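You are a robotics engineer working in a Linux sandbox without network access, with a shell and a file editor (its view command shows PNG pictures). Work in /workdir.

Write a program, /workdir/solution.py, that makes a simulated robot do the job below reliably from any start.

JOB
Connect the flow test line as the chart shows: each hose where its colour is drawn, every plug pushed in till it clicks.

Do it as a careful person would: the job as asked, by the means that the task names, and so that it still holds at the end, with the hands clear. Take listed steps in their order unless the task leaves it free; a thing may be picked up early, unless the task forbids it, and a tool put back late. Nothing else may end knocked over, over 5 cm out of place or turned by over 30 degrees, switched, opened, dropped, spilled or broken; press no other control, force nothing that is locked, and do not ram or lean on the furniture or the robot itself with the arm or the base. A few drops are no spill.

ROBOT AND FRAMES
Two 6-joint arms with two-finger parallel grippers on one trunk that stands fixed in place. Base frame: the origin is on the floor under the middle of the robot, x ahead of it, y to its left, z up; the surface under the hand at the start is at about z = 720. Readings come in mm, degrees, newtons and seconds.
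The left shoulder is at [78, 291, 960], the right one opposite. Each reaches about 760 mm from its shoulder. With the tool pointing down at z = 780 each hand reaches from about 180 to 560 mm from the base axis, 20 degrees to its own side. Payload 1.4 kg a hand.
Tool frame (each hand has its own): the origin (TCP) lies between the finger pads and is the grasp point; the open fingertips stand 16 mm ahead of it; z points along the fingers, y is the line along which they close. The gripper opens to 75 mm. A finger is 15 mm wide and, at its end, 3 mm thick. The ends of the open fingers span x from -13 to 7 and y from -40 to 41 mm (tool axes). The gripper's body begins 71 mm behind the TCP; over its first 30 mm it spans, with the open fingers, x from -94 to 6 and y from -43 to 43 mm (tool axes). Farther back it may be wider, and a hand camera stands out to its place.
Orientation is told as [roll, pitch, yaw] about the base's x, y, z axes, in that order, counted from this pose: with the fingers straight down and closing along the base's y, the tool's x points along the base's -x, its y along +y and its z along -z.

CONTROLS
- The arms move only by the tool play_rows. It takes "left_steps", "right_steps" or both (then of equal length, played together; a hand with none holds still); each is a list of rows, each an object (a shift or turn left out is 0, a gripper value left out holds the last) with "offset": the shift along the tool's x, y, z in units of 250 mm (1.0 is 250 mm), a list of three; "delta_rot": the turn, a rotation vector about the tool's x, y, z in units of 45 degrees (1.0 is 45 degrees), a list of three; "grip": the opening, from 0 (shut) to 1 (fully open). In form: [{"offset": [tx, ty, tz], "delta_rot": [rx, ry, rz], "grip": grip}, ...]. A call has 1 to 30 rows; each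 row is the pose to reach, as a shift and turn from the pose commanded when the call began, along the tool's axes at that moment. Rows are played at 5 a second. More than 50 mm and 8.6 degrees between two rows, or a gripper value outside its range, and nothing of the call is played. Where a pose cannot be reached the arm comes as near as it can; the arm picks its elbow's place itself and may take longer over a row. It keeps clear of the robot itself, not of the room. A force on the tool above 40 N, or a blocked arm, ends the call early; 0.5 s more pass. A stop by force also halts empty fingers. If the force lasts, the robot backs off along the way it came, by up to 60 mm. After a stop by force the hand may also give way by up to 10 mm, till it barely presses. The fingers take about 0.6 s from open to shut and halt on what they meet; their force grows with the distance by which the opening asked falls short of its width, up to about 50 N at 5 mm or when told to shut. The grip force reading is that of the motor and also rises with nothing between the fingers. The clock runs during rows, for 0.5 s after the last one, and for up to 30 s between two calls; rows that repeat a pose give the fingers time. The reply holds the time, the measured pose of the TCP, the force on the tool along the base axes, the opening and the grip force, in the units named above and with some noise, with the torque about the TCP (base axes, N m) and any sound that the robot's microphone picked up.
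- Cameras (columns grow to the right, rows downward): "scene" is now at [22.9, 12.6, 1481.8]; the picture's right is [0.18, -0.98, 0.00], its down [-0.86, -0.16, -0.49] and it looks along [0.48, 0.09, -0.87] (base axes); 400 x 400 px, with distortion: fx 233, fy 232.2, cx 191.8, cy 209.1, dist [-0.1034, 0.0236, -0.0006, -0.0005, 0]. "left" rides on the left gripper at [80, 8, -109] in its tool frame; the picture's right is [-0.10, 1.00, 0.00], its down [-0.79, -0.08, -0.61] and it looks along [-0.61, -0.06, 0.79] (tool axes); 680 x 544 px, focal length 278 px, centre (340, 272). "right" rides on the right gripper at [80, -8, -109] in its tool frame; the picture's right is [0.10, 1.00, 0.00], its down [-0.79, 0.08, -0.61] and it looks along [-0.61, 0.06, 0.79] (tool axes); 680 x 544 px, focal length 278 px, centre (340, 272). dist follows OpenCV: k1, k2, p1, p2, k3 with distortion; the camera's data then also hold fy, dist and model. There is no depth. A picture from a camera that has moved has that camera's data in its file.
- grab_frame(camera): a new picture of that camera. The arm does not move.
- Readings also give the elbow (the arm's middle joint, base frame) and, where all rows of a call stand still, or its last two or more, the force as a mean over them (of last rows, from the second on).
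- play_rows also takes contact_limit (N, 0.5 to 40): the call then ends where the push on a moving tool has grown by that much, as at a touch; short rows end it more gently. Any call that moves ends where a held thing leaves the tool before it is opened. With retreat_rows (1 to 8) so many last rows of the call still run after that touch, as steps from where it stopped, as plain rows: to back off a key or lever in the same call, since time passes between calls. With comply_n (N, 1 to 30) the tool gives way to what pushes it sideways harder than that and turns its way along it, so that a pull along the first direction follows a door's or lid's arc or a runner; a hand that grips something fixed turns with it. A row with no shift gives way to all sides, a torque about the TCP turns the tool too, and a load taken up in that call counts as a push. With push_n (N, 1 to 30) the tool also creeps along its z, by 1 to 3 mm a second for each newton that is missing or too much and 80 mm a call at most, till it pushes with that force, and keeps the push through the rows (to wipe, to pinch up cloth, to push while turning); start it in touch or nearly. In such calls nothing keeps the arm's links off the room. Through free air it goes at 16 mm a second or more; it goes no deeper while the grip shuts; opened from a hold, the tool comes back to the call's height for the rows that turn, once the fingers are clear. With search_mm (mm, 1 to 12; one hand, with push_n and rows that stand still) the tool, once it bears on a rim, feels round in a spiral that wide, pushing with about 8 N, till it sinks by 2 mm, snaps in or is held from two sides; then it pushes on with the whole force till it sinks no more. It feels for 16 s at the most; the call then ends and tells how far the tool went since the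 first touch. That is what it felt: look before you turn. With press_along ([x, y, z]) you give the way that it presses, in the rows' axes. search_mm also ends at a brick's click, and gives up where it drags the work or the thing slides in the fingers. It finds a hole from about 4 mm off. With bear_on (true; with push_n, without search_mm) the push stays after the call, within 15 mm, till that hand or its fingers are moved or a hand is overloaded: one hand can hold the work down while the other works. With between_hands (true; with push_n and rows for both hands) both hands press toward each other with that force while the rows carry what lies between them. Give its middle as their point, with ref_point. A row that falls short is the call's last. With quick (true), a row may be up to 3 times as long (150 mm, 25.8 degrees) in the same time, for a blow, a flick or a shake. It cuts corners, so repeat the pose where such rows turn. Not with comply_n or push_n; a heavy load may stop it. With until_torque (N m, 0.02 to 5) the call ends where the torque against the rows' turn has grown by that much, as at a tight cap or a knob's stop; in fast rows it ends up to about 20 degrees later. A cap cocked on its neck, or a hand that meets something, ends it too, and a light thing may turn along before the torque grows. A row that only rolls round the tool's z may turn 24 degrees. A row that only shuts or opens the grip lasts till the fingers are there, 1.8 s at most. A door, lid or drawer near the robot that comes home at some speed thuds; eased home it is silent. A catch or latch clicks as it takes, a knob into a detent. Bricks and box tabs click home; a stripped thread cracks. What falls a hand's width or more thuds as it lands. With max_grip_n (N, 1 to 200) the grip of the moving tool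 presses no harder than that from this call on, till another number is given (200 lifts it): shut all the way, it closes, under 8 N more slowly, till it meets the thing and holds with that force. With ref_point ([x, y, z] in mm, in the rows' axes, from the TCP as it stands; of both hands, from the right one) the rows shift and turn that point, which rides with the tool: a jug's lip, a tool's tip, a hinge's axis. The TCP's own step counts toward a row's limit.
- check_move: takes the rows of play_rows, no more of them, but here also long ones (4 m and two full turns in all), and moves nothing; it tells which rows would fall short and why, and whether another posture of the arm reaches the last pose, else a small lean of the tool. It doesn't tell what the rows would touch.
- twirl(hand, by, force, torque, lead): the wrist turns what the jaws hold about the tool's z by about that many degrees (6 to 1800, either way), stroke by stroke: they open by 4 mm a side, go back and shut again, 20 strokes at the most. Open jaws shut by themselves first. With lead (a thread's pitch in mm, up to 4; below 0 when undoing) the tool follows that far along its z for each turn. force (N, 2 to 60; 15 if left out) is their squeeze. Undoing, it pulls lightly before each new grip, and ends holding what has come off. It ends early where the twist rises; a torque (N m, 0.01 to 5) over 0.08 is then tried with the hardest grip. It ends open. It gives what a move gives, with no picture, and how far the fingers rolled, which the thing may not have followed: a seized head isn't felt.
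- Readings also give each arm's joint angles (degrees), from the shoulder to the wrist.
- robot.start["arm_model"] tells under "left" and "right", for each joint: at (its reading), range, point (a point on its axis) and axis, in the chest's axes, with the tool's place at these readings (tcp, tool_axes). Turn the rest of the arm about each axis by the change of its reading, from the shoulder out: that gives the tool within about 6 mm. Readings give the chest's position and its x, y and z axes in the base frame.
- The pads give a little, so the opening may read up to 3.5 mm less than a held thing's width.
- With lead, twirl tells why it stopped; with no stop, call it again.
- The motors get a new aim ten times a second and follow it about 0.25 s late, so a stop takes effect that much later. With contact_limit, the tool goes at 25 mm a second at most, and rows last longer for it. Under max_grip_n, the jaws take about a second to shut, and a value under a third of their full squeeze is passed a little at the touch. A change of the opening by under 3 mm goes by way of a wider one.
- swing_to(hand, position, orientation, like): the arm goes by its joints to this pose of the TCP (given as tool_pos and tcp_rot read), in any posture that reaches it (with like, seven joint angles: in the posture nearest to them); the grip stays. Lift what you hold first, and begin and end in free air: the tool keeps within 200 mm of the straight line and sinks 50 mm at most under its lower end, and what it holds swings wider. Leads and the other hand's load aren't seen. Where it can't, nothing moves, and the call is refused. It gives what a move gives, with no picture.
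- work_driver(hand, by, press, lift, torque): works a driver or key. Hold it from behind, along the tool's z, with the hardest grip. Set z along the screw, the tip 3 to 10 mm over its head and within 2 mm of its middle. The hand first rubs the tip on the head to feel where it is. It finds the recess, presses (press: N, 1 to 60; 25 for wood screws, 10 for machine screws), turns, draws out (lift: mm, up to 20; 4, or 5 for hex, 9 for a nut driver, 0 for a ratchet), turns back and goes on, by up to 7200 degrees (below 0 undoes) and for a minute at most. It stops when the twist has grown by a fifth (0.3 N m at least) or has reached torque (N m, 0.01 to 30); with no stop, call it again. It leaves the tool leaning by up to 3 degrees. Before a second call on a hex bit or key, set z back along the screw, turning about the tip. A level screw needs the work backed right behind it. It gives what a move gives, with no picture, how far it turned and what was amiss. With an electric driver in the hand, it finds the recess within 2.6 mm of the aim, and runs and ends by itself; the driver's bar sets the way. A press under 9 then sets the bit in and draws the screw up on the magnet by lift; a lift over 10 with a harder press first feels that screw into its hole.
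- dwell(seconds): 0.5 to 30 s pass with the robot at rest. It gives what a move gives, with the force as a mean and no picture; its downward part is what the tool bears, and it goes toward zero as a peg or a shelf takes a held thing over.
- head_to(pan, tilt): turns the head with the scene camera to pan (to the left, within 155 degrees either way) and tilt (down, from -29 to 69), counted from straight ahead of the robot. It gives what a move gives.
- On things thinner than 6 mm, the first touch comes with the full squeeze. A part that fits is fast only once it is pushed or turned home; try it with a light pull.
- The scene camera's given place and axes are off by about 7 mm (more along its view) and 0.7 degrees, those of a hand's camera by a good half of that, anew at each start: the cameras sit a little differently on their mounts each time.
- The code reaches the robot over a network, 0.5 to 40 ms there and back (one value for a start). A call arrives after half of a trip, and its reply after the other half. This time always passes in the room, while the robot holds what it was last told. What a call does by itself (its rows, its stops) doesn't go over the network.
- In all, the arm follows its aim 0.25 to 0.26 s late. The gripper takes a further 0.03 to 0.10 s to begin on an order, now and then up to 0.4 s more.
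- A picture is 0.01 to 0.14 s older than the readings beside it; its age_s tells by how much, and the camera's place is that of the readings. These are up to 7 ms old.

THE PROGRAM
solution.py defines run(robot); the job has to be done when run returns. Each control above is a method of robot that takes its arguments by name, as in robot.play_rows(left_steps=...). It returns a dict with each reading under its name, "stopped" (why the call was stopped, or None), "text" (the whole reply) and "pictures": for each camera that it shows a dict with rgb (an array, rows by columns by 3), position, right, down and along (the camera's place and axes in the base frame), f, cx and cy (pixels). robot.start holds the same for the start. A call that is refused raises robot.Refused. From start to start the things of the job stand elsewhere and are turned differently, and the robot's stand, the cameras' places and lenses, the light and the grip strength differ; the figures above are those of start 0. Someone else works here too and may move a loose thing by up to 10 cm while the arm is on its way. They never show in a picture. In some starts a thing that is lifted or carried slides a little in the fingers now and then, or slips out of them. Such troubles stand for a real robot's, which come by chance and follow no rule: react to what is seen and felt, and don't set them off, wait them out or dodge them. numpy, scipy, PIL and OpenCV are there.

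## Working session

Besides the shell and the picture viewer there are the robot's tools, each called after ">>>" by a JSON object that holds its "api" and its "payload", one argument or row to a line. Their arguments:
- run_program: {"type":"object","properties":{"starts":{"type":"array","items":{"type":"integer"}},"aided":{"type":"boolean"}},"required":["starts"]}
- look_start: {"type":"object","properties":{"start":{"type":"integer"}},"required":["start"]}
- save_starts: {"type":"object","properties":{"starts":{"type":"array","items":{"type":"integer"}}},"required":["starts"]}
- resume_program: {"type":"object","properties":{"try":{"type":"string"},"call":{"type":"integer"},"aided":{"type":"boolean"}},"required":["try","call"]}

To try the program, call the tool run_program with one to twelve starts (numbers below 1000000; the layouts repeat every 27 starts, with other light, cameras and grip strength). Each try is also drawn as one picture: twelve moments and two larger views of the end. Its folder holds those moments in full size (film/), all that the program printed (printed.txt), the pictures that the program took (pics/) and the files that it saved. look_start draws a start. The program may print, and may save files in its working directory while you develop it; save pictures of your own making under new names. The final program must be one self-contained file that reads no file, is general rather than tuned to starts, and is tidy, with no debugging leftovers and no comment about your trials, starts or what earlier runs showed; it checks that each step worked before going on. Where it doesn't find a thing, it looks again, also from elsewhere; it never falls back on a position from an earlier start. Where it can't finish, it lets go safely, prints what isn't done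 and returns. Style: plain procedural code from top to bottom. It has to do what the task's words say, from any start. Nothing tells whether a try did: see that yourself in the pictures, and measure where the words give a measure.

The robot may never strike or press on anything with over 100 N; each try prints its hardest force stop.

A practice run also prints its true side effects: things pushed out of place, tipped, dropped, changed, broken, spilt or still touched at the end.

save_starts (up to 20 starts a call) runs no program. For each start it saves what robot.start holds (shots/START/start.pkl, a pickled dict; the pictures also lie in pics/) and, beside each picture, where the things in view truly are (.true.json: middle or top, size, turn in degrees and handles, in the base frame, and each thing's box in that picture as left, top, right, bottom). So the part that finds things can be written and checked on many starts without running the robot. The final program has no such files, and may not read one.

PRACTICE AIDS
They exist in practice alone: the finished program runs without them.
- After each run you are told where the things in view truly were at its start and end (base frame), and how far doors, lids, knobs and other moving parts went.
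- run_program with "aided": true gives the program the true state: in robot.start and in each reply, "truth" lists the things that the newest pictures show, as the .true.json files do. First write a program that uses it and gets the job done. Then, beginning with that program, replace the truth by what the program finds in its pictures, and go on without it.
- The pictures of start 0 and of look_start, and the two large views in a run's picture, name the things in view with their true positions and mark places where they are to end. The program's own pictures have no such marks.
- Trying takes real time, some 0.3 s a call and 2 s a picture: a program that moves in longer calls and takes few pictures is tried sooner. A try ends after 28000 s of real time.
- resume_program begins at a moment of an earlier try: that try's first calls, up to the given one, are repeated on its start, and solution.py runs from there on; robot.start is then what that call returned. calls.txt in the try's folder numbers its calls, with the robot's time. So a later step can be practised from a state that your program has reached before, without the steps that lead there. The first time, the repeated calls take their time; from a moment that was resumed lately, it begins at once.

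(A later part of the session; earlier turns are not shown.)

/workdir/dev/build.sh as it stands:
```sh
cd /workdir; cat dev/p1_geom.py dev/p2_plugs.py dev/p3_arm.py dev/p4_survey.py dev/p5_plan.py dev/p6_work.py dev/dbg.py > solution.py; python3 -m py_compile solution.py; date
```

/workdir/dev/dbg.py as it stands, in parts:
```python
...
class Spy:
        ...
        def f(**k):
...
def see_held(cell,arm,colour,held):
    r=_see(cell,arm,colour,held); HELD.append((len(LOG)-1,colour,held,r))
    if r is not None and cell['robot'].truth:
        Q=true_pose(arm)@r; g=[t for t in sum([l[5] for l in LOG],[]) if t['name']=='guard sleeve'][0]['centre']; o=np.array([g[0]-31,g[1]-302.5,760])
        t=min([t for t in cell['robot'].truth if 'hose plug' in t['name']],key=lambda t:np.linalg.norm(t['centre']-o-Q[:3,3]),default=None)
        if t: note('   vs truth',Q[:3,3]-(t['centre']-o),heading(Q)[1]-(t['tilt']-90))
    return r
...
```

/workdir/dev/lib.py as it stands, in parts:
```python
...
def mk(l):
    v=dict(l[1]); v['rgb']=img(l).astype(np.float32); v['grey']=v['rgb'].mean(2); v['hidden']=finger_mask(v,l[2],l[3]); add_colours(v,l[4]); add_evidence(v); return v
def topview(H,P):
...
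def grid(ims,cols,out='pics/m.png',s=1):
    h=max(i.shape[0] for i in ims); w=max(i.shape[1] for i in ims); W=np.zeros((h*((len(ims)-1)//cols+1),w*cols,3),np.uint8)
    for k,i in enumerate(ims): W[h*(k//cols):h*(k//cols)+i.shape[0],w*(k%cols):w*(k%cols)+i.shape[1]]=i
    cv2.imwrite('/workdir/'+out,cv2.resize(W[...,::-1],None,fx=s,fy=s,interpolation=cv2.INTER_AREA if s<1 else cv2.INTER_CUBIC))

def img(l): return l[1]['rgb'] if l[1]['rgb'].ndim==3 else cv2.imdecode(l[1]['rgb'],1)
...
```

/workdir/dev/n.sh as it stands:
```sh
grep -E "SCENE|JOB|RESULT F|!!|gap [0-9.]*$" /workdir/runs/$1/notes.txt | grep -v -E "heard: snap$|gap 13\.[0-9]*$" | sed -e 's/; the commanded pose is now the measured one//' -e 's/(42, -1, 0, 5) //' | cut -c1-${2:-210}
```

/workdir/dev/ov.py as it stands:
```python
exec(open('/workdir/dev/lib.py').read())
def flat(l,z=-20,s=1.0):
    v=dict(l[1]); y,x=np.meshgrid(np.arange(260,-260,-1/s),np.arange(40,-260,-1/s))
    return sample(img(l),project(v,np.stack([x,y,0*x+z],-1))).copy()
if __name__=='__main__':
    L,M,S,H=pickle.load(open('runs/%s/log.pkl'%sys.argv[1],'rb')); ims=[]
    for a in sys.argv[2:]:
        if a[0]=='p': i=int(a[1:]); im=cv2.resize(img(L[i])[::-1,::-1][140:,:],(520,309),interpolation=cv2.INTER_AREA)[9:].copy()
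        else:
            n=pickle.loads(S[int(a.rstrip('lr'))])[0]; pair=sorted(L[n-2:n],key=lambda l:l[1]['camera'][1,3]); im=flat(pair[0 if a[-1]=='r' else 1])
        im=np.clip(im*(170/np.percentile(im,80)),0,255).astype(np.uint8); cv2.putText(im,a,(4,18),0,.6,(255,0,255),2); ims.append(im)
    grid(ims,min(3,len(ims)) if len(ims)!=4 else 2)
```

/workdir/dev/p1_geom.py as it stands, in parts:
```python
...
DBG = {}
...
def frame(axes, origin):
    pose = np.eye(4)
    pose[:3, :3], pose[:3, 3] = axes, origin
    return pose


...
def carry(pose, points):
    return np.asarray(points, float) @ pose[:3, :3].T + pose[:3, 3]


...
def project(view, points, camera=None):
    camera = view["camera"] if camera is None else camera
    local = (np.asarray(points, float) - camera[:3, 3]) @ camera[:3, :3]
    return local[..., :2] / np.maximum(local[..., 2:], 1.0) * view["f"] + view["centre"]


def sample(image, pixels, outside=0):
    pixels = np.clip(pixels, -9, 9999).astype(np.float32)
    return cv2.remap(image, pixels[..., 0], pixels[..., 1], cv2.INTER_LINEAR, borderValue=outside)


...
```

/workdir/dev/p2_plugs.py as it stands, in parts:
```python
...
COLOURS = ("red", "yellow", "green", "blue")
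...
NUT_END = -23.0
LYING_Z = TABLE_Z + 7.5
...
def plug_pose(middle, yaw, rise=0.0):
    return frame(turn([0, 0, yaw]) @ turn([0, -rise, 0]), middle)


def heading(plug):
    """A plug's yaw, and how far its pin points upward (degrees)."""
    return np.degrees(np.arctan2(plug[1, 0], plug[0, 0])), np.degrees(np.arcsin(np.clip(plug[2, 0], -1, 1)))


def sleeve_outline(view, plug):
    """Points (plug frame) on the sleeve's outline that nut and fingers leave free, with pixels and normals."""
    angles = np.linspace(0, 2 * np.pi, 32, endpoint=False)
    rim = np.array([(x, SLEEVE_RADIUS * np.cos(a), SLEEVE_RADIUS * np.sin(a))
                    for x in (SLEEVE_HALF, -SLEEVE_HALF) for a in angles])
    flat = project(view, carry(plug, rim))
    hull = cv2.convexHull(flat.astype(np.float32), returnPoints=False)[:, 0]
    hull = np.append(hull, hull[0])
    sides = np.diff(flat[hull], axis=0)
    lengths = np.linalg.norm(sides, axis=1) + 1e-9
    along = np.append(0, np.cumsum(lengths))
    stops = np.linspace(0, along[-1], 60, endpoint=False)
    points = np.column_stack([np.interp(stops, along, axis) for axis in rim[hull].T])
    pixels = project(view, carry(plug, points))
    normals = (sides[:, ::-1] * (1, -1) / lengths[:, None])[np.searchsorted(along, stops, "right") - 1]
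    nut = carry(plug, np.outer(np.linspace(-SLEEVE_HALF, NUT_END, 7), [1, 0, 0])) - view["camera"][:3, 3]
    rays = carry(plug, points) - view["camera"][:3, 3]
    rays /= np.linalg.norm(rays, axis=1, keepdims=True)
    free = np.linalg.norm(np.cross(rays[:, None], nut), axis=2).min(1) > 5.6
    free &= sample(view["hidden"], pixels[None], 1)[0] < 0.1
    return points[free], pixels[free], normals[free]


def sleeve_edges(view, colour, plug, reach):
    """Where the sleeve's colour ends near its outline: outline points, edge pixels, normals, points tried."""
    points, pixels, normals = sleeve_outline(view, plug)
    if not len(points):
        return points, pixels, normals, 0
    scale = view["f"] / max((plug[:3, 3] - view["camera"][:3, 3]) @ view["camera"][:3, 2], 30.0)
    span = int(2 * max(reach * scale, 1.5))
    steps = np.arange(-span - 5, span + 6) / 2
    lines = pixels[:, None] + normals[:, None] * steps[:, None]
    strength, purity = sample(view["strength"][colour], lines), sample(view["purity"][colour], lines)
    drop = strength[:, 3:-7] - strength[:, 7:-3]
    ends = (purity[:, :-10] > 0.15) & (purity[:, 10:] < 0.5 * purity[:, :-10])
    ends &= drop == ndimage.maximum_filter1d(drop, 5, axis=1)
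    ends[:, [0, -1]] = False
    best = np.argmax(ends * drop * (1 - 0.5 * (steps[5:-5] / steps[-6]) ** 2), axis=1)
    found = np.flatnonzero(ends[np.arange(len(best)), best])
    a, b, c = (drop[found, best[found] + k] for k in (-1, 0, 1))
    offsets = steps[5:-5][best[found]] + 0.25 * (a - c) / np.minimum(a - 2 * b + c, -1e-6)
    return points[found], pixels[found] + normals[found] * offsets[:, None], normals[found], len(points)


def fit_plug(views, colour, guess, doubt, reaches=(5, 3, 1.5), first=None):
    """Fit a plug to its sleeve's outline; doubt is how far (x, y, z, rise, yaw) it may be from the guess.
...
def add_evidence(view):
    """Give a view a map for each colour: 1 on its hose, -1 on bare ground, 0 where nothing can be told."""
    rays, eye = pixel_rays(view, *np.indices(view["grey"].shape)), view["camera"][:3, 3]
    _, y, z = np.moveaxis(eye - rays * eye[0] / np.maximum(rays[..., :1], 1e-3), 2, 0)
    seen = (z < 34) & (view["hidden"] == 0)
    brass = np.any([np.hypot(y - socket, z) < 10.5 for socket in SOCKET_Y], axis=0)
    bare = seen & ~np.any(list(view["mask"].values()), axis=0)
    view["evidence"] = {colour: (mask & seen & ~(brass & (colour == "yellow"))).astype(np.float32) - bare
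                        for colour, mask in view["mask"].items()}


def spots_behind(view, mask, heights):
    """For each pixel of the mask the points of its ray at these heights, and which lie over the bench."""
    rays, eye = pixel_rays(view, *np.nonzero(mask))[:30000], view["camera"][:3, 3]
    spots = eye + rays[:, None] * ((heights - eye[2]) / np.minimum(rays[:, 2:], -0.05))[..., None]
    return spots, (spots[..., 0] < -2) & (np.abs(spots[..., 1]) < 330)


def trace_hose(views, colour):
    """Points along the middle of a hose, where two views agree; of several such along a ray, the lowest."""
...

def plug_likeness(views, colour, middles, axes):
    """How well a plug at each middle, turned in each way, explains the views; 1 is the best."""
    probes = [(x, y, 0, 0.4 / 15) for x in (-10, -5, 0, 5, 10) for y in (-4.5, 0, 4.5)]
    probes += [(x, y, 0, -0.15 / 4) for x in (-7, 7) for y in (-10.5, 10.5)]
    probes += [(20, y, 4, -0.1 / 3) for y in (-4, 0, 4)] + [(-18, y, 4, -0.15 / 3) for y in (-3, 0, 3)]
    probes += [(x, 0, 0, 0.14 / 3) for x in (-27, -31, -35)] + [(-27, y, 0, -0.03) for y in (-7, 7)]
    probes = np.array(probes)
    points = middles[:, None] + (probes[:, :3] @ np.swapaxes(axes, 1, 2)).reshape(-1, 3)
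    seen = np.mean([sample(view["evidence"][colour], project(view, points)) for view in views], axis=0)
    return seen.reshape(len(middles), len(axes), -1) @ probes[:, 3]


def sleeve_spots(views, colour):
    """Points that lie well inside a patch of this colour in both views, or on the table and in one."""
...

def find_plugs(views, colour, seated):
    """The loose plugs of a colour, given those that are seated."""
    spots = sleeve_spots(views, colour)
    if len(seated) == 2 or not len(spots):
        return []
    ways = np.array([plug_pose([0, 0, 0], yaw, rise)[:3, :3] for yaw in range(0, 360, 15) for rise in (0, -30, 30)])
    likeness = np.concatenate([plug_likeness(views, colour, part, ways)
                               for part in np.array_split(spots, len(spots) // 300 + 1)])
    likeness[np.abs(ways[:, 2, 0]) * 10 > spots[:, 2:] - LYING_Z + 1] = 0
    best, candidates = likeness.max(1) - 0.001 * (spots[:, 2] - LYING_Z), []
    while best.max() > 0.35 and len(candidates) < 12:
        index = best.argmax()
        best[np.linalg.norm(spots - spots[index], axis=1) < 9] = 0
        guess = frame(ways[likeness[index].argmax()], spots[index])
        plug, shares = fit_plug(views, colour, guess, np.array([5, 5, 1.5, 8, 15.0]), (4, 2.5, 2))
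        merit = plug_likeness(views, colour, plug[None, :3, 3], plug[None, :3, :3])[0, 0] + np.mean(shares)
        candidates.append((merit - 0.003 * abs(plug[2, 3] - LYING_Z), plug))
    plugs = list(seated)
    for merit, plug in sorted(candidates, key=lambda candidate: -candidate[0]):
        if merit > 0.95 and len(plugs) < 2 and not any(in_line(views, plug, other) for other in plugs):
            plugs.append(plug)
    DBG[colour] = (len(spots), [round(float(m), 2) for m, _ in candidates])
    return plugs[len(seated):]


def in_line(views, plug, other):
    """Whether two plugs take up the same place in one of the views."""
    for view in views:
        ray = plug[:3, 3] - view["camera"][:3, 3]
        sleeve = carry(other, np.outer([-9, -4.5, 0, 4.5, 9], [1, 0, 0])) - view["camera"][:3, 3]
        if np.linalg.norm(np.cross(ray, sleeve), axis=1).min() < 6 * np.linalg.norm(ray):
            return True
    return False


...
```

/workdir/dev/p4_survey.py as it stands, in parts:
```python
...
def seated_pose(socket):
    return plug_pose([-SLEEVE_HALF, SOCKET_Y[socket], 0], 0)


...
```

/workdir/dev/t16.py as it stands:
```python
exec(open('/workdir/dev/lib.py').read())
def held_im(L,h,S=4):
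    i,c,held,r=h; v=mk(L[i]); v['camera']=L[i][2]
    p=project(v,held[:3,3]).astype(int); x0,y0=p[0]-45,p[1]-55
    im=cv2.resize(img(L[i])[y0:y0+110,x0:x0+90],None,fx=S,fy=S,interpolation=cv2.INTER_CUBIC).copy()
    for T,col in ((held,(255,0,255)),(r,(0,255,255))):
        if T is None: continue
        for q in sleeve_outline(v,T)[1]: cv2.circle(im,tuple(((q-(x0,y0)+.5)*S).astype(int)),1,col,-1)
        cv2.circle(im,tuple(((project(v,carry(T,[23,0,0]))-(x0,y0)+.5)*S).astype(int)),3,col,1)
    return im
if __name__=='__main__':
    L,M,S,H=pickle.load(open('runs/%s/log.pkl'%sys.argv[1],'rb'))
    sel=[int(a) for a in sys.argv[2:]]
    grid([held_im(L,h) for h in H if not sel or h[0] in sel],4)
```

View /workdir/pics/m.png

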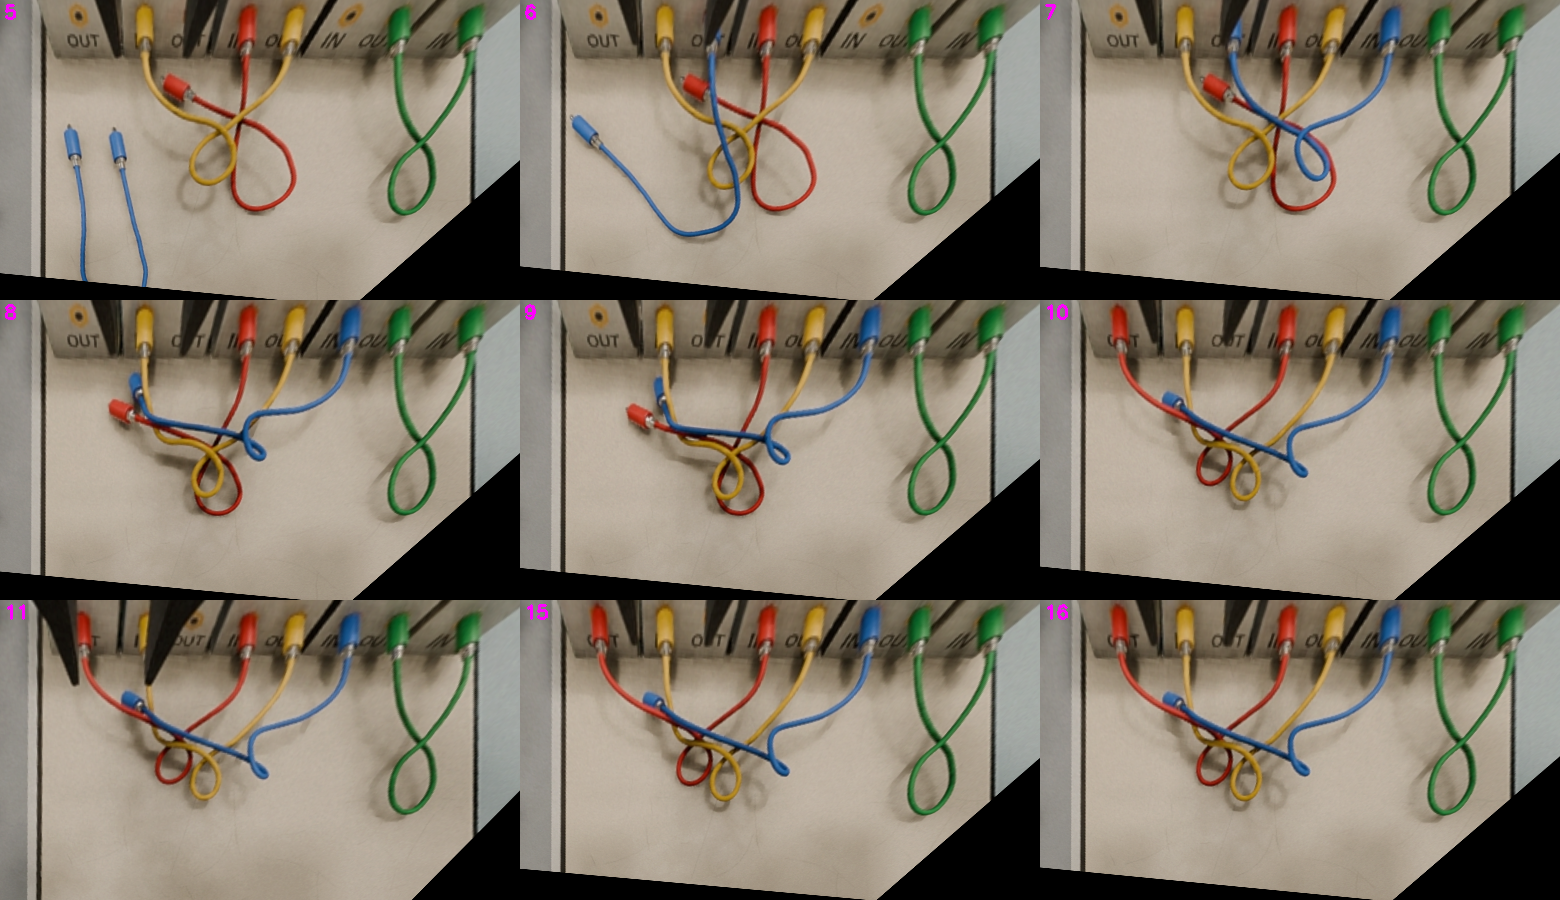

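```bash
cd /workdir; bash dev/n.sh 012_start19 170 | tail -n +9; python3 dev/ov.py 012_start19 5 6 8r 10 12r 14r 16r 17r 18r
```

```text
  174 SCENE 4 call 138 seated (0, 3, 6, 7) y(-42,-148,-32;-32,1) y(-71,-199,-32;-32,0) b(-47,130,-31;-29,-1)
  177 JOB left blue->2 cost 0.8 gap 28 entry 0,0 h 35 [-47.4 130.7 -31.9]
  210 SCENE 5 call 168 seated (0, 2, 3, 6, 7) y(-43,-148,-31;-32,1) y(-71,-199,-33;-32,0) b(-30,165,-31;13,-2)
  214 JOB right yellow->4 cost 3.9 gap 28 entry 7,-25 h 35 [ -71.9 -199.6  -33.1]
  250 SCENE 6 call 200 seated (0, 2, 3, 4, 6, 7) y(-29,-57,-31;-46,-2) b(-30,165,-31;14,-2)
  254 JOB left blue->(-65,120;0) (49, 0, 0, 2.5) cost 7.2 gap 28 entry 4,-17 h 37 [-30.6 165.1 -31.2]
  262 gap 0.0
  264 RESULT False
  269 SCENE 7 call 214 seated (0, 2, 3, 4, 6, 7) y(-29,-57,-31;-46,0) b(-29,165,-31;15,-1)
  272 JOB left blue->(-65,120;0) (49, -7, 0, 2.5) cost 8.9 gap 28 entry 4,-17 h 61 [-29.8 165.2 -31.8]
  280 gap 0.0
  282 RESULT False
  287 SCENE 8 call 228 seated (0, 2, 3, 4, 6, 7) y(-30,-57,-31;-45,-2) b(-25,157,-31;16,-1)
  291 JOB right yellow->(-65,-60;0) (49, -30, 0, 2.5) cost 9.8 gap 28 entry 0,0 h 35 [-30.1 -57.2 -31.6]
  300 gap 0.0
  302 RESULT False
  307 SCENE 9 call 242 seated (0, 2, 3, 4, 6, 7) y(-28,-56,-31;-43,-1) b(-25,157,-31;14,0)
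  311 JOB left blue->(-65,120;0) (49, 0, -30, 2.5) cost 10.1 gap 34 entry 0,0 h 35 [-25.8 157.7 -31.5]
  317 !! play_rows heard: pop
  331 SCENE 10 call 259 seated (2, 3, 4, 6, 7) r(-67,150,-31;39,-2) y(-28,-56,-32;-44,0) b(-40,130,-31;8,0)
  335 JOB left red->0 cost 0.7 gap 27 entry 0,0 h 35 [-67.2 150.5 -31.5]
  370 SCENE 11 call 290 seated (0, 2, 3, 4, 6, 7) y(-27,-56,-32;-44,-1) b(-34,135,-30;11,-1)
  374 JOB left blue->5 cost 3.6 gap 28 entry 0,0 h 35 [-34.9 135.9 -30.9]
  410 SCENE 12 call 322 seated (0, 2, 3, 4, 5, 6, 7) 
  413 SCENE 13 call 326 seated (0, 2, 3, 5, 6, 7) y(-29,-55,-29;-45,-6)
  416 JOB right yellow->(-95,-90;0) (49, -18, 30, 2.5) cost 11.8 gap 34 entry -13,14 h 35 [-29.5 -55.1 -29.9]
  424 gap 3.8
  425 !! play_rows heard: pop
  426 !! follow failed <genexpr> [ 0.7 -3.1  0.1  3.8  1.3 -0.3]
  431 RESULT False
  436 SCENE 14 call 344 seated (0, 2, 3, 5, 6, 7) y(-32,-28,-31;-42,0)
  439 JOB right yellow->(-95,-90;0) (49, 0, 30, 2.5) cost 8.8 gap 34 entry 0,0 h 35 [-32.2 -28.  -31.4]
  446 gap 0.0
  448 RESULT False
  453 SCENE 15 call 358 seated (0, 2, 3, 5, 6, 7) y(-23,-21,-31;-33,-2)
  456 JOB left yellow->(-95,-90;0) (49, 7, 30, 2.5) cost 9.8 gap 34 entry 0,0 h 35 [-23.2 -21.9 -31.6]
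  474 SCENE 16 call 374 seated (0, 2, 3, 5, 6, 7) y(-86,-124,-32;-36,0) y(-137,-135,-31;-77,-6)
  477 JOB right yellow->4 cost 3.4 gap 28 entry -32,23 h 35 [ -86.9 -124.8  -32.5]
  513 SCENE 17 call 404 seated (0, 2, 3, 4, 5, 6, 7) y(-146,-137,-33;-81,-2)
  516 JOB right yellow->(-125,-90;-55) (15, -18, 180, 2.5) cost 9.0 gap 28 entry -6,39 h 64 [-146.8 -137.3  -33. ]
  526 gap 3.8
  540 SCENE 18 call 420 seated (0, 2, 3, 4, 5, 6, 7) y(-134,-154,-28;-84,0)
  543 JOB left yellow->1 cost 3.7 gap 23 entry -17,-1 h 65 [-134.7 -154.1  -28.1]
  557 !! play_rows stopped in row 6 (left hand): the held thing left the tool
  558 !! follow failed <genexpr> [-0.2 -0.3  0.3  2.4  1.3 -1.2]
  560 RESULT False
  565 SCENE 19 call 438 seated (0, 2, 3, 4, 5, 6, 7) 
  568 SCENE 20 call 442 seated (0, 2, 3, 4, 5, 6, 7) y(-59,-147,-25;126,33)
  571 SCENE 21 call 446 seated (0, 2, 3, 4, 5, 6, 7) 
  574 SCENE 22 call 450 seated (0, 2, 3, 4, 5, 6, 7) 
  577 SCENE 23 call 454 seated (0, 2, 3, 4, 5, 6, 7) y(-59,-147,-25;126,32)
  580 SCENE 24 call 458 seated (0, 2, 3, 4, 5, 6, 7) 
```

View /workdir/pics/m.png

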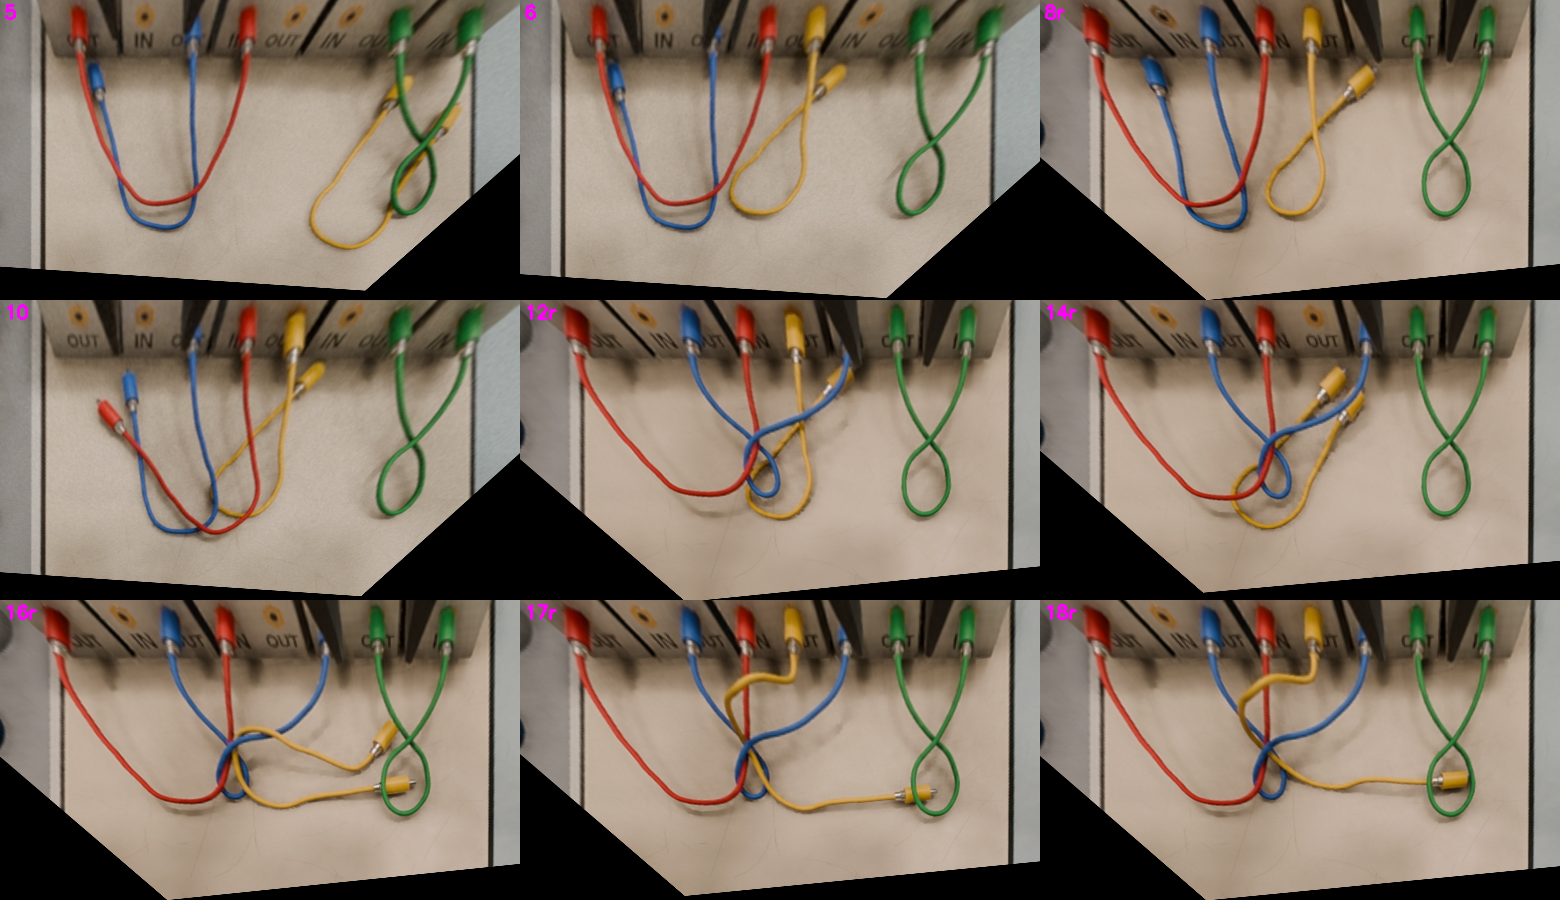

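```bash
cd /workdir; cat > dev/t18.py <<'E'
exec(open('/workdir/dev/lib.py').read())
ims=[]
for d,s,c,p in (('012_start0',11,'yellow',(-13,-22,0)),('012_start0',18,'yellow',(-61,-35,-33)),('012_start19',19,'yellow',(-65,-140,-19)),('012_start0',10,'blue',(-59,129,-26))):
    L,M,S,H=pickle.load(open('runs/%s/log.pkl'%d,'rb')); n=pickle.loads(S[s])[0]
    for l in L[n-2:n]:
        v=mk(l); q=project(v,p).astype(int); b=np.s_[q[1]-32:q[1]+32,q[0]-32:q[0]+32]
        print(l[4],v['rgb'][q[1],q[0]],v['purity'][c][q[1],q[0]],[ (t['centre'],t['tilt']) for t in l[5] if t['name']==c+' hose plug'])
        ims+=[img(l)[b][::-1,::-1],np.repeat(np.uint8(127+127*v['evidence'][c][b][::-1,::-1,None]),3,2)]
grid(ims,8,s=3)
E
python3 dev/t18.py
```

```text
[0.9 1.  1.1] [188. 155. 102.] 0.2585222 [([501.0, 57.0, 760.0], 91), ([500.0, 193.0, 759.0], 92)]
[1.  1.  1.1] [27. 27. 18.] 0.059599757 [([501.0, 57.0, 760.0], 91), ([500.0, 193.0, 759.0], 92)]
[0.9 1.  1.1] [200. 167. 107.] 0.2739834 [([453.0, 43.0, 727.0], 90), ([500.0, 193.0, 759.0], 92)]
[1.  1.  1.1] [ 67. 106. 159.] 0.0 [([453.0, 43.0, 727.0], 90), ([500.0, 193.0, 759.0], 92)]
[0.9 1.  1.1] [179. 162. 139.] 0.06740799 [([502.0, 5.0, 760.0], 90), ([449.0, -113.0, 741.0], 67)]
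[0.9 1.  1.2] [204. 152.  33.] 0.6755476 [([502.0, 5.0, 760.0], 90), ([449.0, -113.0, 741.0], 67)]
[0.9 1.  1.1] [52. 42. 75.] 0.2220359 [([501.0, 5.0, 760.0], 90), ([456.0, 205.0, 734.0], 56)]
[1.  1.  1.1] [240. 198. 106.] 0.0 [([501.0, 5.0, 760.0], 90), ([456.0, 205.0, 734.0], 56)]
```

View /workdir/pics/m.png

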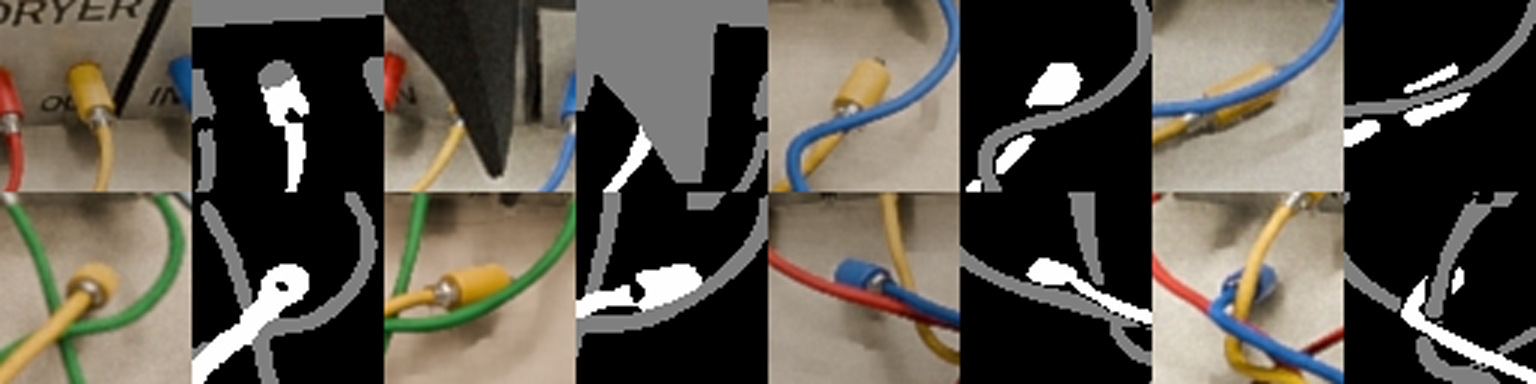

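```bash
cd /workdir/dev; python3 - <<'E'
p=open('p2_plugs.py').read()
i=p.index('    bare = seen & ~np.any'); j=p.index('def spots_behind')
p=p[:i]+'''    view["evidence"] = {}
    for colour, mask in view["mask"].items():
        others = np.any([view["mask"][other] for other in COLOURS if other != colour], axis=0)
        bare = ~ndimage.binary_closing(mask, iterations=2) & ~ndimage.binary_dilation(others, iterations=2)
        view["evidence"][colour] = seen * ((mask & ~(brass & (colour == "yellow"))).astype(np.float32) - bare)


'''+p[j:]
i=p.index('def plug_likeness')
p=p[:i]+'''def along_hose(hose, plug):
    """Poses on the traced hose behind a plug, about 10 mm apart, with x pointing back toward the plug."""
    point, way, poses = carry(plug, [NUT_END, 0, 0]), -plug[:3, 0], []
    while len(poses) < 32:
        ahead, aside = (hose - point) @ way, np.linalg.norm(np.cross(hose - point, way), axis=1)
        misfit = np.where((ahead > 6) & (ahead < 32) & (aside < 3 + 0.4 * ahead), aside + 0.4 * abs(ahead - 10), 99)
        if np.min(misfit, initial=99) == 99:
            break
        step = hose[np.linalg.norm(hose - hose[misfit.argmin()], axis=1) < 4].mean(0) - point
        point, way = point + step, (step + 3 * way) / np.linalg.norm(step + 3 * way)
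        poses.append(plug_pose(point, np.degrees(np.arctan2(-way[1], -way[0]))))
    return poses


'''+p[i:]
p=p.replace('def find_plugs(views, colour, seated):','def find_plugs(views, colour, hose, seated):')
p=p.replace('for rise in (0, -30, 30)])','for rise in (0, -30, 30, -55)])')
i=p.index('        merit = plug_likeness'); j=p.index('    plugs = list(seated)')
p=p[:i]+'''        for plug in (plug, plug @ plug_pose([0, 0, 0], 180)):
            merit = plug_likeness(views, colour, plug[None, :3, 3], plug[None, :3, :3])[0, 0] + np.mean(shares)
            merit += 0.04 * len(along_hose(hose, plug)[:5]) - 0.003 * abs(plug[2, 3] - LYING_Z)
            candidates.append((merit, plug))
'''+p[j:]
p=p.replace('len(candidates) < 12','len(candidates) < 24').replace('merit > 0.95','merit > 1.0').replace('best.max() > 0.35','best.max() > 0.28')
p=p.replace('DBG[colour] = (len(spots), [round(float(m), 2) for m, _ in candidates])','DBG[colour] = candidates')
open('p2_plugs.py','w').write(p)
E
cat > t19.py <<'E'
exec(open('/workdir/dev/lib.py').read())
from multiprocessing import Pool
cv2.setNumThreads(1)
def job(f):
    L,M,S,H=pickle.load(open(f+'/log.pkl','rb')); out=[]; good=[]; ghosts=[]; seats=[]
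    g=[t for t in sum([l[5] for l in L],[]) if t['name']=='guard sleeve'][0]['centre']; o=np.array([g[0]-31,g[1]-302.5,760])
    for s in range(len(S)):
        n=pickle.loads(S[s])[0]; V=[mk(l) for l in L[n-2:n]]
        for c in COLOURS:
            T={tuple(t['centre']):t for l in L[n-2:n] for t in l[5] if t['name']==c+' hose plug'}.values()
            socks=[k for k in range(8) for t in T if np.linalg.norm(t['centre']-o-seated_pose(k)[:3,3])<6]
            lo=[t for t in T if not any(np.linalg.norm(t['centre']-o-seated_pose(k)[:3,3])<6 for k in socks)]
            if len(set(socks))==2: continue
            hose=trace_hose(V,c); DBG[c]=[]; P=find_plugs(V,c,hose,[seated_pose(k) for k in set(socks)])
            mer=lambda p:[m for m,q in DBG[c] if q is p][0]
            for t in lo:
                d=[np.linalg.norm(t['centre']-o-p[:3,3]) for p in P]
                if not d or min(d)>5.5: out.append('%s s%d %s MISS %s tilt %d near %s'%(f[5:],s,c,t['centre']-o,t['tilt']-90,[(round(float(m),2),int(np.linalg.norm(t['centre']-o-p[:3,3]))) for m,p in DBG[c] if np.linalg.norm(t['centre']-o-p[:3,3])<15][:4])); continue
                p=P[np.argmin(d)]; dy=(heading(p)[0]-t['yaw'])%180-90; good.append((mer(p),min(d),abs(dy),len(along_hose(hose,p))))
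                if abs(dy)>10 or good[-1][3]<5: out.append('%s s%d %s yaw %d err %d walk %d'%(f[5:],s,c,heading(p)[0],dy,good[-1][3]))
            for p in P:
                if min([np.linalg.norm(t['centre']-o-p[:3,3]) for t in T]+[99])>5.5: out.append('%s s%d %s GHOST %s %.2f'%(f[5:],s,c,p[:3,3],mer(p)))
            ghosts+=[m for m,p in DBG[c] if min([np.linalg.norm(t['centre']-o-p[:3,3]) for t in T]+[99])>25]
    return out,good,ghosts
R=Pool(2).map(job,[f for a in sys.argv[1:] for f in sorted(glob.glob('runs/%s*'%a))],1)
print('\n'.join(sum([r[0] for r in R],[]))); G=np.array(sum([r[1] for r in R],[])); np.set_printoptions(precision=2); print(len(G),np.percentile(G,(0,5,50,95),axis=0)); print(np.sort(sum([r[2] for r in R],[]))[-12:])
E
cd ..; python3 -c "
import pickle;L=pickle.load(open('runs/012_start0/log.pkl','rb'))[0];print([t for t in L[6][5] if 'hose' in t['name']][:2])"; time OMP_NUM_THREADS=1 python3 dev/t19.py 011 012
```

```text
[{'name': 'red hose', 'centre': [320.0, 66.0, 727.0], 'corners': [[276.0, 23.0, 728.0], [392.0, 83.0, 726.0], [383.0, 109.0, 727.0], [264.0, 68.0, 723.0]], 'top_z': 732.0}, {'name': 'red hose plug', 'centre': [397.0, 124.0, 727.0], 'size': [15.0, 15.0, 46.0], 'yaw': 136.0, 'tilt': 90, 'foot_top_z': [719.0, 736.0]}]
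012_start0 s1 red yaw 75 err 13 walk 1
012_start0 s7 red yaw 51 err -4 walk 2
012_start0 s8 blue MISS [-40.  122.5 -28. ] tilt -25 near [(0.74, 4), (0.8, 4), (0.89, 4), (0.75, 4)]
012_start0 s9 blue MISS [-44.  118.5 -28. ] tilt -21 near [(0.61, 3), (0.48, 3)]
012_start0 s10 blue MISS [-58.  127.5 -26. ] tilt -34 near []
012_start0 s11 blue MISS [-58.  127.5 -26. ] tilt -34 near []
012_start0 s12 blue MISS [-58.  127.5 -26. ] tilt -34 near [(0.49, 6), (0.49, 6), (0.83, 1), (0.48, 1)]
012_start0 s13 blue MISS [-58.  127.5 -26. ] tilt -34 near [(0.48, 4), (0.41, 4)]
012_start0 s14 blue MISS [-58.  126.5 -26. ] tilt -34 near [(0.46, 2), (0.39, 2), (0.55, 10), (0.47, 10)]
012_start0 s15 blue MISS [-58.  126.5 -26. ] tilt -34 near [(0.38, 12), (0.47, 12), (0.4, 2), (0.36, 2)]
012_start0 s16 blue MISS [-58.  126.5 -26. ] tilt -34 near [(0.5, 9), (0.45, 9), (0.39, 2), (0.33, 2)]
012_start0 s17 blue MISS [-58.  126.5 -26. ] tilt -34 near [(0.98, 2), (0.56, 2), (0.36, 14), (0.42, 14)]
012_start0 s18 blue MISS [-59.  129.5 -26. ] tilt -35 near [(0.34, 10), (0.25, 10)]
012_start0 s19 blue MISS [-59.  129.5 -26. ] tilt -35 near []
012_start0 s20 blue MISS [-59.  129.5 -26. ] tilt -35 near [(0.85, 1), (0.59, 1), (0.55, 7), (0.41, 7)]
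012_start0 s21 blue MISS [-59.  129.5 -26. ] tilt -35 near [(0.48, 10), (0.39, 10)]
012_start0 s22 blue MISS [-59.  129.5 -26. ] tilt -35 near []
012_start0 s23 blue MISS [-59.  129.5 -26. ] tilt -35 near [(0.64, 6), (0.6, 6), (0.63, 0), (0.87, 0)]
012_start19 s12 yellow yaw -44 err 0 walk 1
012_start19 s13 yellow yaw -45 err 0 walk 3
012_start19 s18 yellow yaw -80 err 28 walk 18
012_start19 s19 yellow MISS [ -65.  -140.5  -19. ] tilt -23 near [(0.85, 4), (0.93, 4), (0.82, 9), (0.97, 9)]
012_start19 s20 yellow yaw -52 err 21 walk 12
012_start19 s21 yellow yaw -51 err 22 walk 24
012_start19 s22 yellow MISS [ -65.  -140.5  -19. ] tilt -23 near [(0.85, 5), (1.04, 5), (0.54, 6), (0.48, 6)]
012_start19 s22 yellow GHOST [ -61.8 -144.   -22.5] 1.04
012_start19 s23 yellow MISS [ -65.  -140.5  -19. ] tilt -23 near [(0.95, 8), (1.0, 8), (0.76, 5), (1.07, 5)]
012_start19 s23 yellow GHOST [ -59.4 -147.9  -25.9] 1.15
012_start19 s24 yellow MISS [ -65.  -140.5  -19. ] tilt -23 near [(0.81, 5), (1.03, 5), (0.72, 7), (0.97, 7)]
012_start19 s24 yellow GHOST [ -67.8 -136.9  -15.6] 1.03
177 [[ 1.1   0.52  0.02  1.  ]
 [ 1.4   0.76  0.07  6.8 ]
 [ 1.98  1.36  0.62 16.  ]
 [ 2.12  2.27  4.21 32.  ]]
[0.92 0.94 0.94 0.96 0.96 0.97 0.99 0.99 1.   1.   1.03 1.03]
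real	0m34.087s
user	0m51.741s
sys	0m2.755s
```

```bash
cd /workdir; cat > dev/t20.py <<'E'
exec(open('/workdir/dev/lib.py').read())
np.set_printoptions(precision=2)
ims=[]
for d,s,c,p,yaw,rise in (('012_start19',19,'yellow',(-65,-140.5,-19),-74,23),('012_start19',23,'yellow',(-65,-140.5,-19),-74,23),('012_start0',10,'blue',(-58,127.5,-26),10,-34),('012_start0',1,'red',(-40,75,-26),62,-8)):
    L,M,S,H=pickle.load(open('runs/%s/log.pkl'%d,'rb')); n=pickle.loads(S[s])[0]; V=[mk(l) for l in L[n-2:n]]
    r=[]
    for g in (rise,-rise):
        T=plug_pose(p,yaw,g); F,sh=fit_plug(V,c,T,np.array([5,5,3,12,15.]),(3,2)); print(d,s,g,[round(float(plug_likeness(V,c,X[None,:3,3],X[None,:3,:3])[0,0]),2) for X in (T,F)],np.array(sh),F[:3,3],np.array(heading(F))); r.append((sum(sh),g,F))
    F=max(r)[2]; sp=sleeve_spots(V,c); print('  nearest spot',np.linalg.norm(sp-p,axis=1).min()); hose=trace_hose(V,c)
    for v in V:
        q=project(v,p).astype(int)-36; im=cv2.resize(np.uint8(v['rgb'][q[1]:q[1]+72,q[0]:q[0]+72]),None,fx=5,fy=5,interpolation=cv2.INTER_CUBIC)
        for x in sleeve_outline(v,F)[1]: cv2.circle(im,tuple(((x-q+.5)*5).astype(int)),1,(255,0,255),-1)
        for x in project(v,hose): cv2.circle(im,tuple(((x-q+.5)*5).astype(int)),1,(0,0,0),-1)
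        ims.append(im[::-1,::-1])
grid(ims,4)
E
python3 dev/t20.py
```

```text
012_start19 19 23 [0.22, 0.35] [0.27 0.51] [ -67.01 -137.5   -15.95] [-81.49  30.65]
012_start19 19 -23 [0.42, 0.44] [0.6  0.46] [ -64.56 -138.55  -20.33] [-59.94 -21.49]
  nearest spot 1.5914390831696597
012_start19 23 23 [0.42, 0.38] [0.37 0.71] [ -64.94 -140.18  -20.55] [-72.58  23.16]
012_start19 23 -23 [0.45, 0.35] [0.62 0.5 ] [ -64.48 -138.6   -20.16] [-60.71 -24.19]
  nearest spot 1.815109089106016
012_start0 10 -34 [0.19, 0.38] [0.5  0.38] [-59.57 126.3  -24.21] [ 32.6  -33.76]
012_start0 10 34 [0.15, 0.2] [0.08 0.14] [-57.27 127.85 -27.95] [10.86 30.45]
  nearest spot 4.388561172638063
012_start0 1 -8 [0.63, 0.67] [0.94 0.98] [-39.24  75.08 -27.55] [ 47.54 -25.69]
012_start0 1 8 [0.45, 0.69] [0.8  0.38] [-40.46  74.97 -26.09] [ 58.15 -12.06]
  nearest spot 1.1404202209356884
```

View /workdir/pics/m.png

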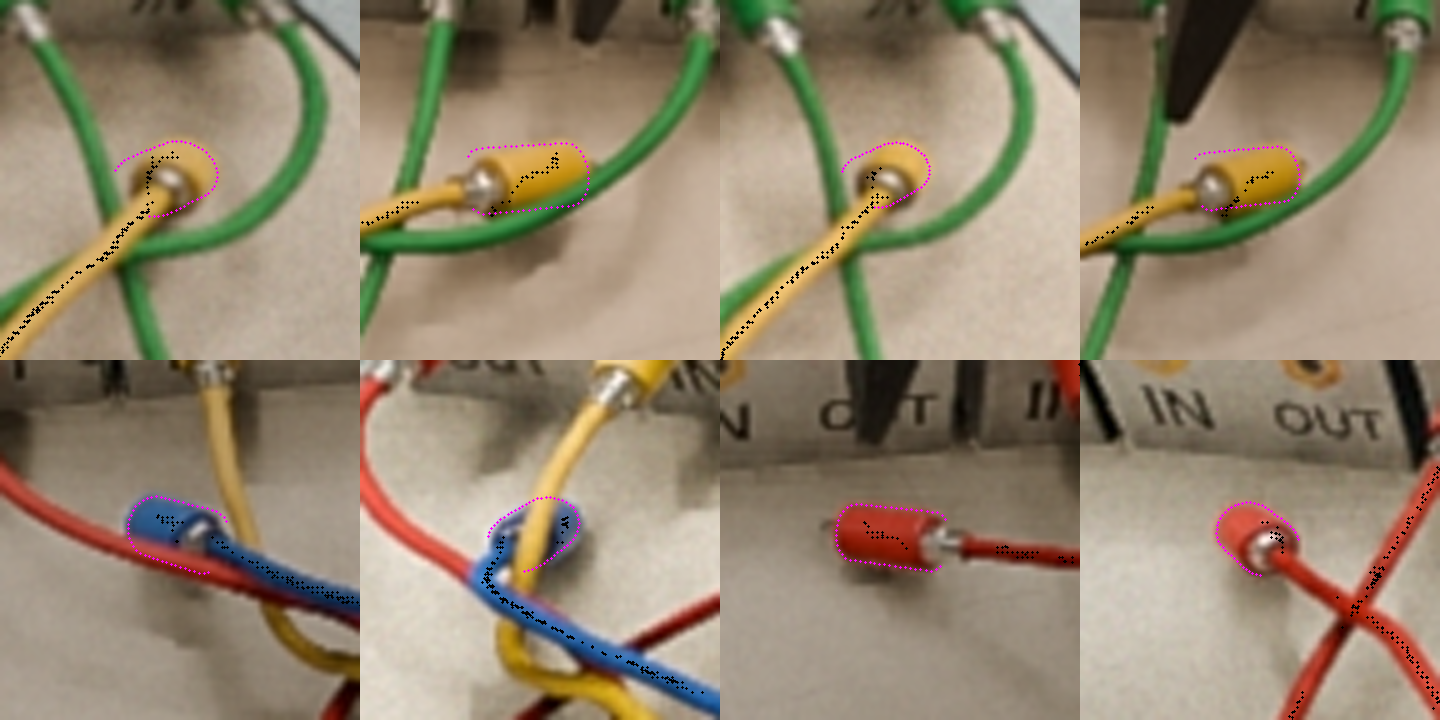

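```bash
cd /workdir/dev; python3 - <<'E'
p=open('p2_plugs.py').read()
p=p.replace('def sleeve_outline(view, plug):','def sleeve_outline(view, colour, plug):').replace('= sleeve_outline(view, plug)','= sleeve_outline(view, colour, plug)')
p=p.replace('free &= sample(view["hidden"], pixels[None], 1)[0] < 0.1','free &= sample(view["covered"][colour], pixels[None], 1)[0] < 0.1')
p=p.replace('that nut and fingers leave free','that nothing covers')
i=p.index('    view["evidence"] = {}'); j=p.index('def spots_behind')
p=p[:i]+'''    view["evidence"], view["covered"] = {}, {}
    for colour, mask in view["mask"].items():
        others = np.any([view["mask"][other] for other in COLOURS if other != colour], axis=0)
        others = ndimage.binary_dilation(others, iterations=2)
        bare = ~others & ~ndimage.binary_closing(mask, iterations=2)
        view["evidence"][colour] = seen * ((mask & ~(brass & (colour == "yellow"))).astype(np.float32) - bare)
        view["covered"][colour] = np.maximum(view["hidden"], others)


'''+p[j:]
i=p.index('def find_plugs'); j=p.index('def in_line')
p=p[:i]+'''def settle_plug(views, colour, guess):
    """Fit a plug near a guess; where the outline does not fit well, try again turned this way and that."""
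    fits = [fit_plug(views, colour, guess, np.array([5, 5, 1.5, 8, 15.0]), (4, 2.5, 2))]
    for _ in range(2):
        plug, shares = max(fits, key=lambda fit: sum(fit[1]))
        if np.mean(shares) < 0.85:
            fits += [fit_plug(views, colour, plug @ plug_pose([0, 0, 0], *angles), np.array([4, 4, 3, 12, 12.0]), (4, 2))
                     for angles in ((0, 0), (22, 0), (-22, 0), (0, 22), (0, -22))]
    return max(fits, key=lambda fit: sum(fit[1]))


def find_plugs(views, colour, hose, seated):
    """The loose plugs of a colour, given its traced hose and the plugs that are seated."""
    spots = sleeve_spots(views, colour)
    if len(seated) == 2 or not len(spots):
        return []
    ways = np.array([plug_pose([0, 0, 0], yaw, rise)[:3, :3]
                     for yaw in range(0, 360, 15) for rise in (0, -25, 30, -50)])
    likeness = np.concatenate([plug_likeness(views, colour, part, ways)
                               for part in np.array_split(spots, len(spots) // 300 + 1)])
    likeness[np.abs(ways[:, 2, 0]) * 10 > spots[:, 2:] - LYING_Z + 1] = 0
    best, candidates, plugs = likeness.max(1) - 0.001 * (spots[:, 2] - LYING_Z), [], []
    while best.max() > 0.25 and len(candidates) < 16 and sum(merit > 1.7 for merit, _ in plugs) < 2 - len(seated):
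        index = best.argmax()
        best[np.linalg.norm(spots - spots[index], axis=1) < 10] = 0
        guess = frame(ways[likeness[index].argmax()], spots[index])
        if any(in_line(views, guess, other) for other in seated + [plug for merit, plug in plugs if merit > 1.7]):
            continue
        plug, shares = settle_plug(views, colour, guess)
        for plug in (plug, plug @ plug_pose([0, 0, 0], 180)):
            merit = plug_likeness(views, colour, plug[None, :3, 3], plug[None, :3, :3])[0, 0] + np.mean(shares)
            merit += 0.04 * len(along_hose(hose, plug)[:5]) - 0.003 * abs(plug[2, 3] - LYING_Z)
            candidates.append((merit, plug))
        plugs = []
        for merit, plug in sorted(candidates, key=lambda candidate: -candidate[0]):
            if merit > 1.2 and not any(in_line(views, plug, other) for other in seated + [p for _, p in plugs]):
                plugs.append((merit, plug))
    DBG[colour] = candidates
    return [plug for _, plug in plugs[:2 - len(seated)]]


'''+p[j:]
open('p2_plugs.py','w').write(p)
E
sed -i 's/sleeve_outline(v,T)/sleeve_outline(v,c,T)/' t16.py; sed -i 's/sleeve_outline(v,F)/sleeve_outline(v,c,F)/' t20.py
cd ..; time OMP_NUM_THREADS=1 python3 dev/t19.py 011 012
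```

```text
012_start0 s1 red yaw 47 err -14 walk 0
012_start0 s2 red yaw 53 err -11 walk 17
012_start0 s5 red yaw 47 err -10 walk 32
012_start0 s7 red yaw 51 err -4 walk 2
012_start0 s9 blue MISS [-44.  118.5 -28. ] tilt -21 near [(0.72, 7), (0.69, 7)]
012_start0 s10 blue MISS [-58.  127.5 -26. ] tilt -34 near []
012_start0 s11 blue yaw 31 err 23 walk 13
012_start0 s12 blue MISS [-58.  127.5 -26. ] tilt -34 near [(0.75, 5), (0.76, 5), (1.17, 10), (1.23, 10)]
012_start0 s12 blue GHOST [-51.7 133.  -31.5] 1.23
012_start0 s13 blue MISS [-58.  127.5 -26. ] tilt -34 near [(0.6, 3), (0.67, 3)]
012_start0 s14 blue MISS [-58.  126.5 -26. ] tilt -34 near [(0.74, 3), (0.62, 3), (0.5, 9), (0.39, 9)]
012_start0 s15 blue MISS [-58.  126.5 -26. ] tilt -34 near [(1.09, 12), (0.98, 12), (0.85, 1), (1.03, 1)]
012_start0 s16 blue MISS [-58.  126.5 -26. ] tilt -34 near [(0.61, 9), (0.67, 9), (0.66, 4), (0.56, 4)]
012_start0 s17 blue yaw 34 err 25 walk 13
012_start0 s18 blue MISS [-59.  129.5 -26. ] tilt -35 near [(0.63, 10), (0.65, 10)]
012_start0 s19 blue MISS [-59.  129.5 -26. ] tilt -35 near []
012_start0 s20 blue yaw 40 err 31 walk 16
012_start0 s21 blue MISS [-59.  129.5 -26. ] tilt -35 near []
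012_start0 s22 blue MISS [-59.  129.5 -26. ] tilt -35 near []
012_start0 s23 blue yaw 36 err 27 walk 12
012_start19 s12 yellow yaw -44 err 0 walk 1
012_start19 s13 yellow yaw -43 err 1 walk 3
012_start19 s18 yellow yaw -76 err 32 walk 1
012_start19 s19 yellow MISS [ -65.  -140.5  -19. ] tilt -23 near [(0.64, 4), (0.73, 4), (0.96, 10), (1.19, 10)]
012_start19 s20 yellow yaw -51 err 22 walk 12
012_start19 s21 yellow yaw -49 err 24 walk 24
012_start19 s22 yellow yaw -52 err 21 walk 26
012_start19 s23 yellow yaw -54 err 19 walk 27
012_start19 s24 yellow yaw -51 err 22 walk 13
185 [[ 1.21  0.37  0.    0.  ]
 [ 1.54  0.71  0.07  6.  ]
 [ 1.99  1.36  0.73 16.  ]
 [ 2.11  1.98 18.43 32.  ]]
[0.78 0.79 0.79 0.81 0.82 0.83 0.92 0.93 0.93 0.95 0.98 1.03]
real	0m31.314s
user	0m54.473s
sys	0m2.552s
```

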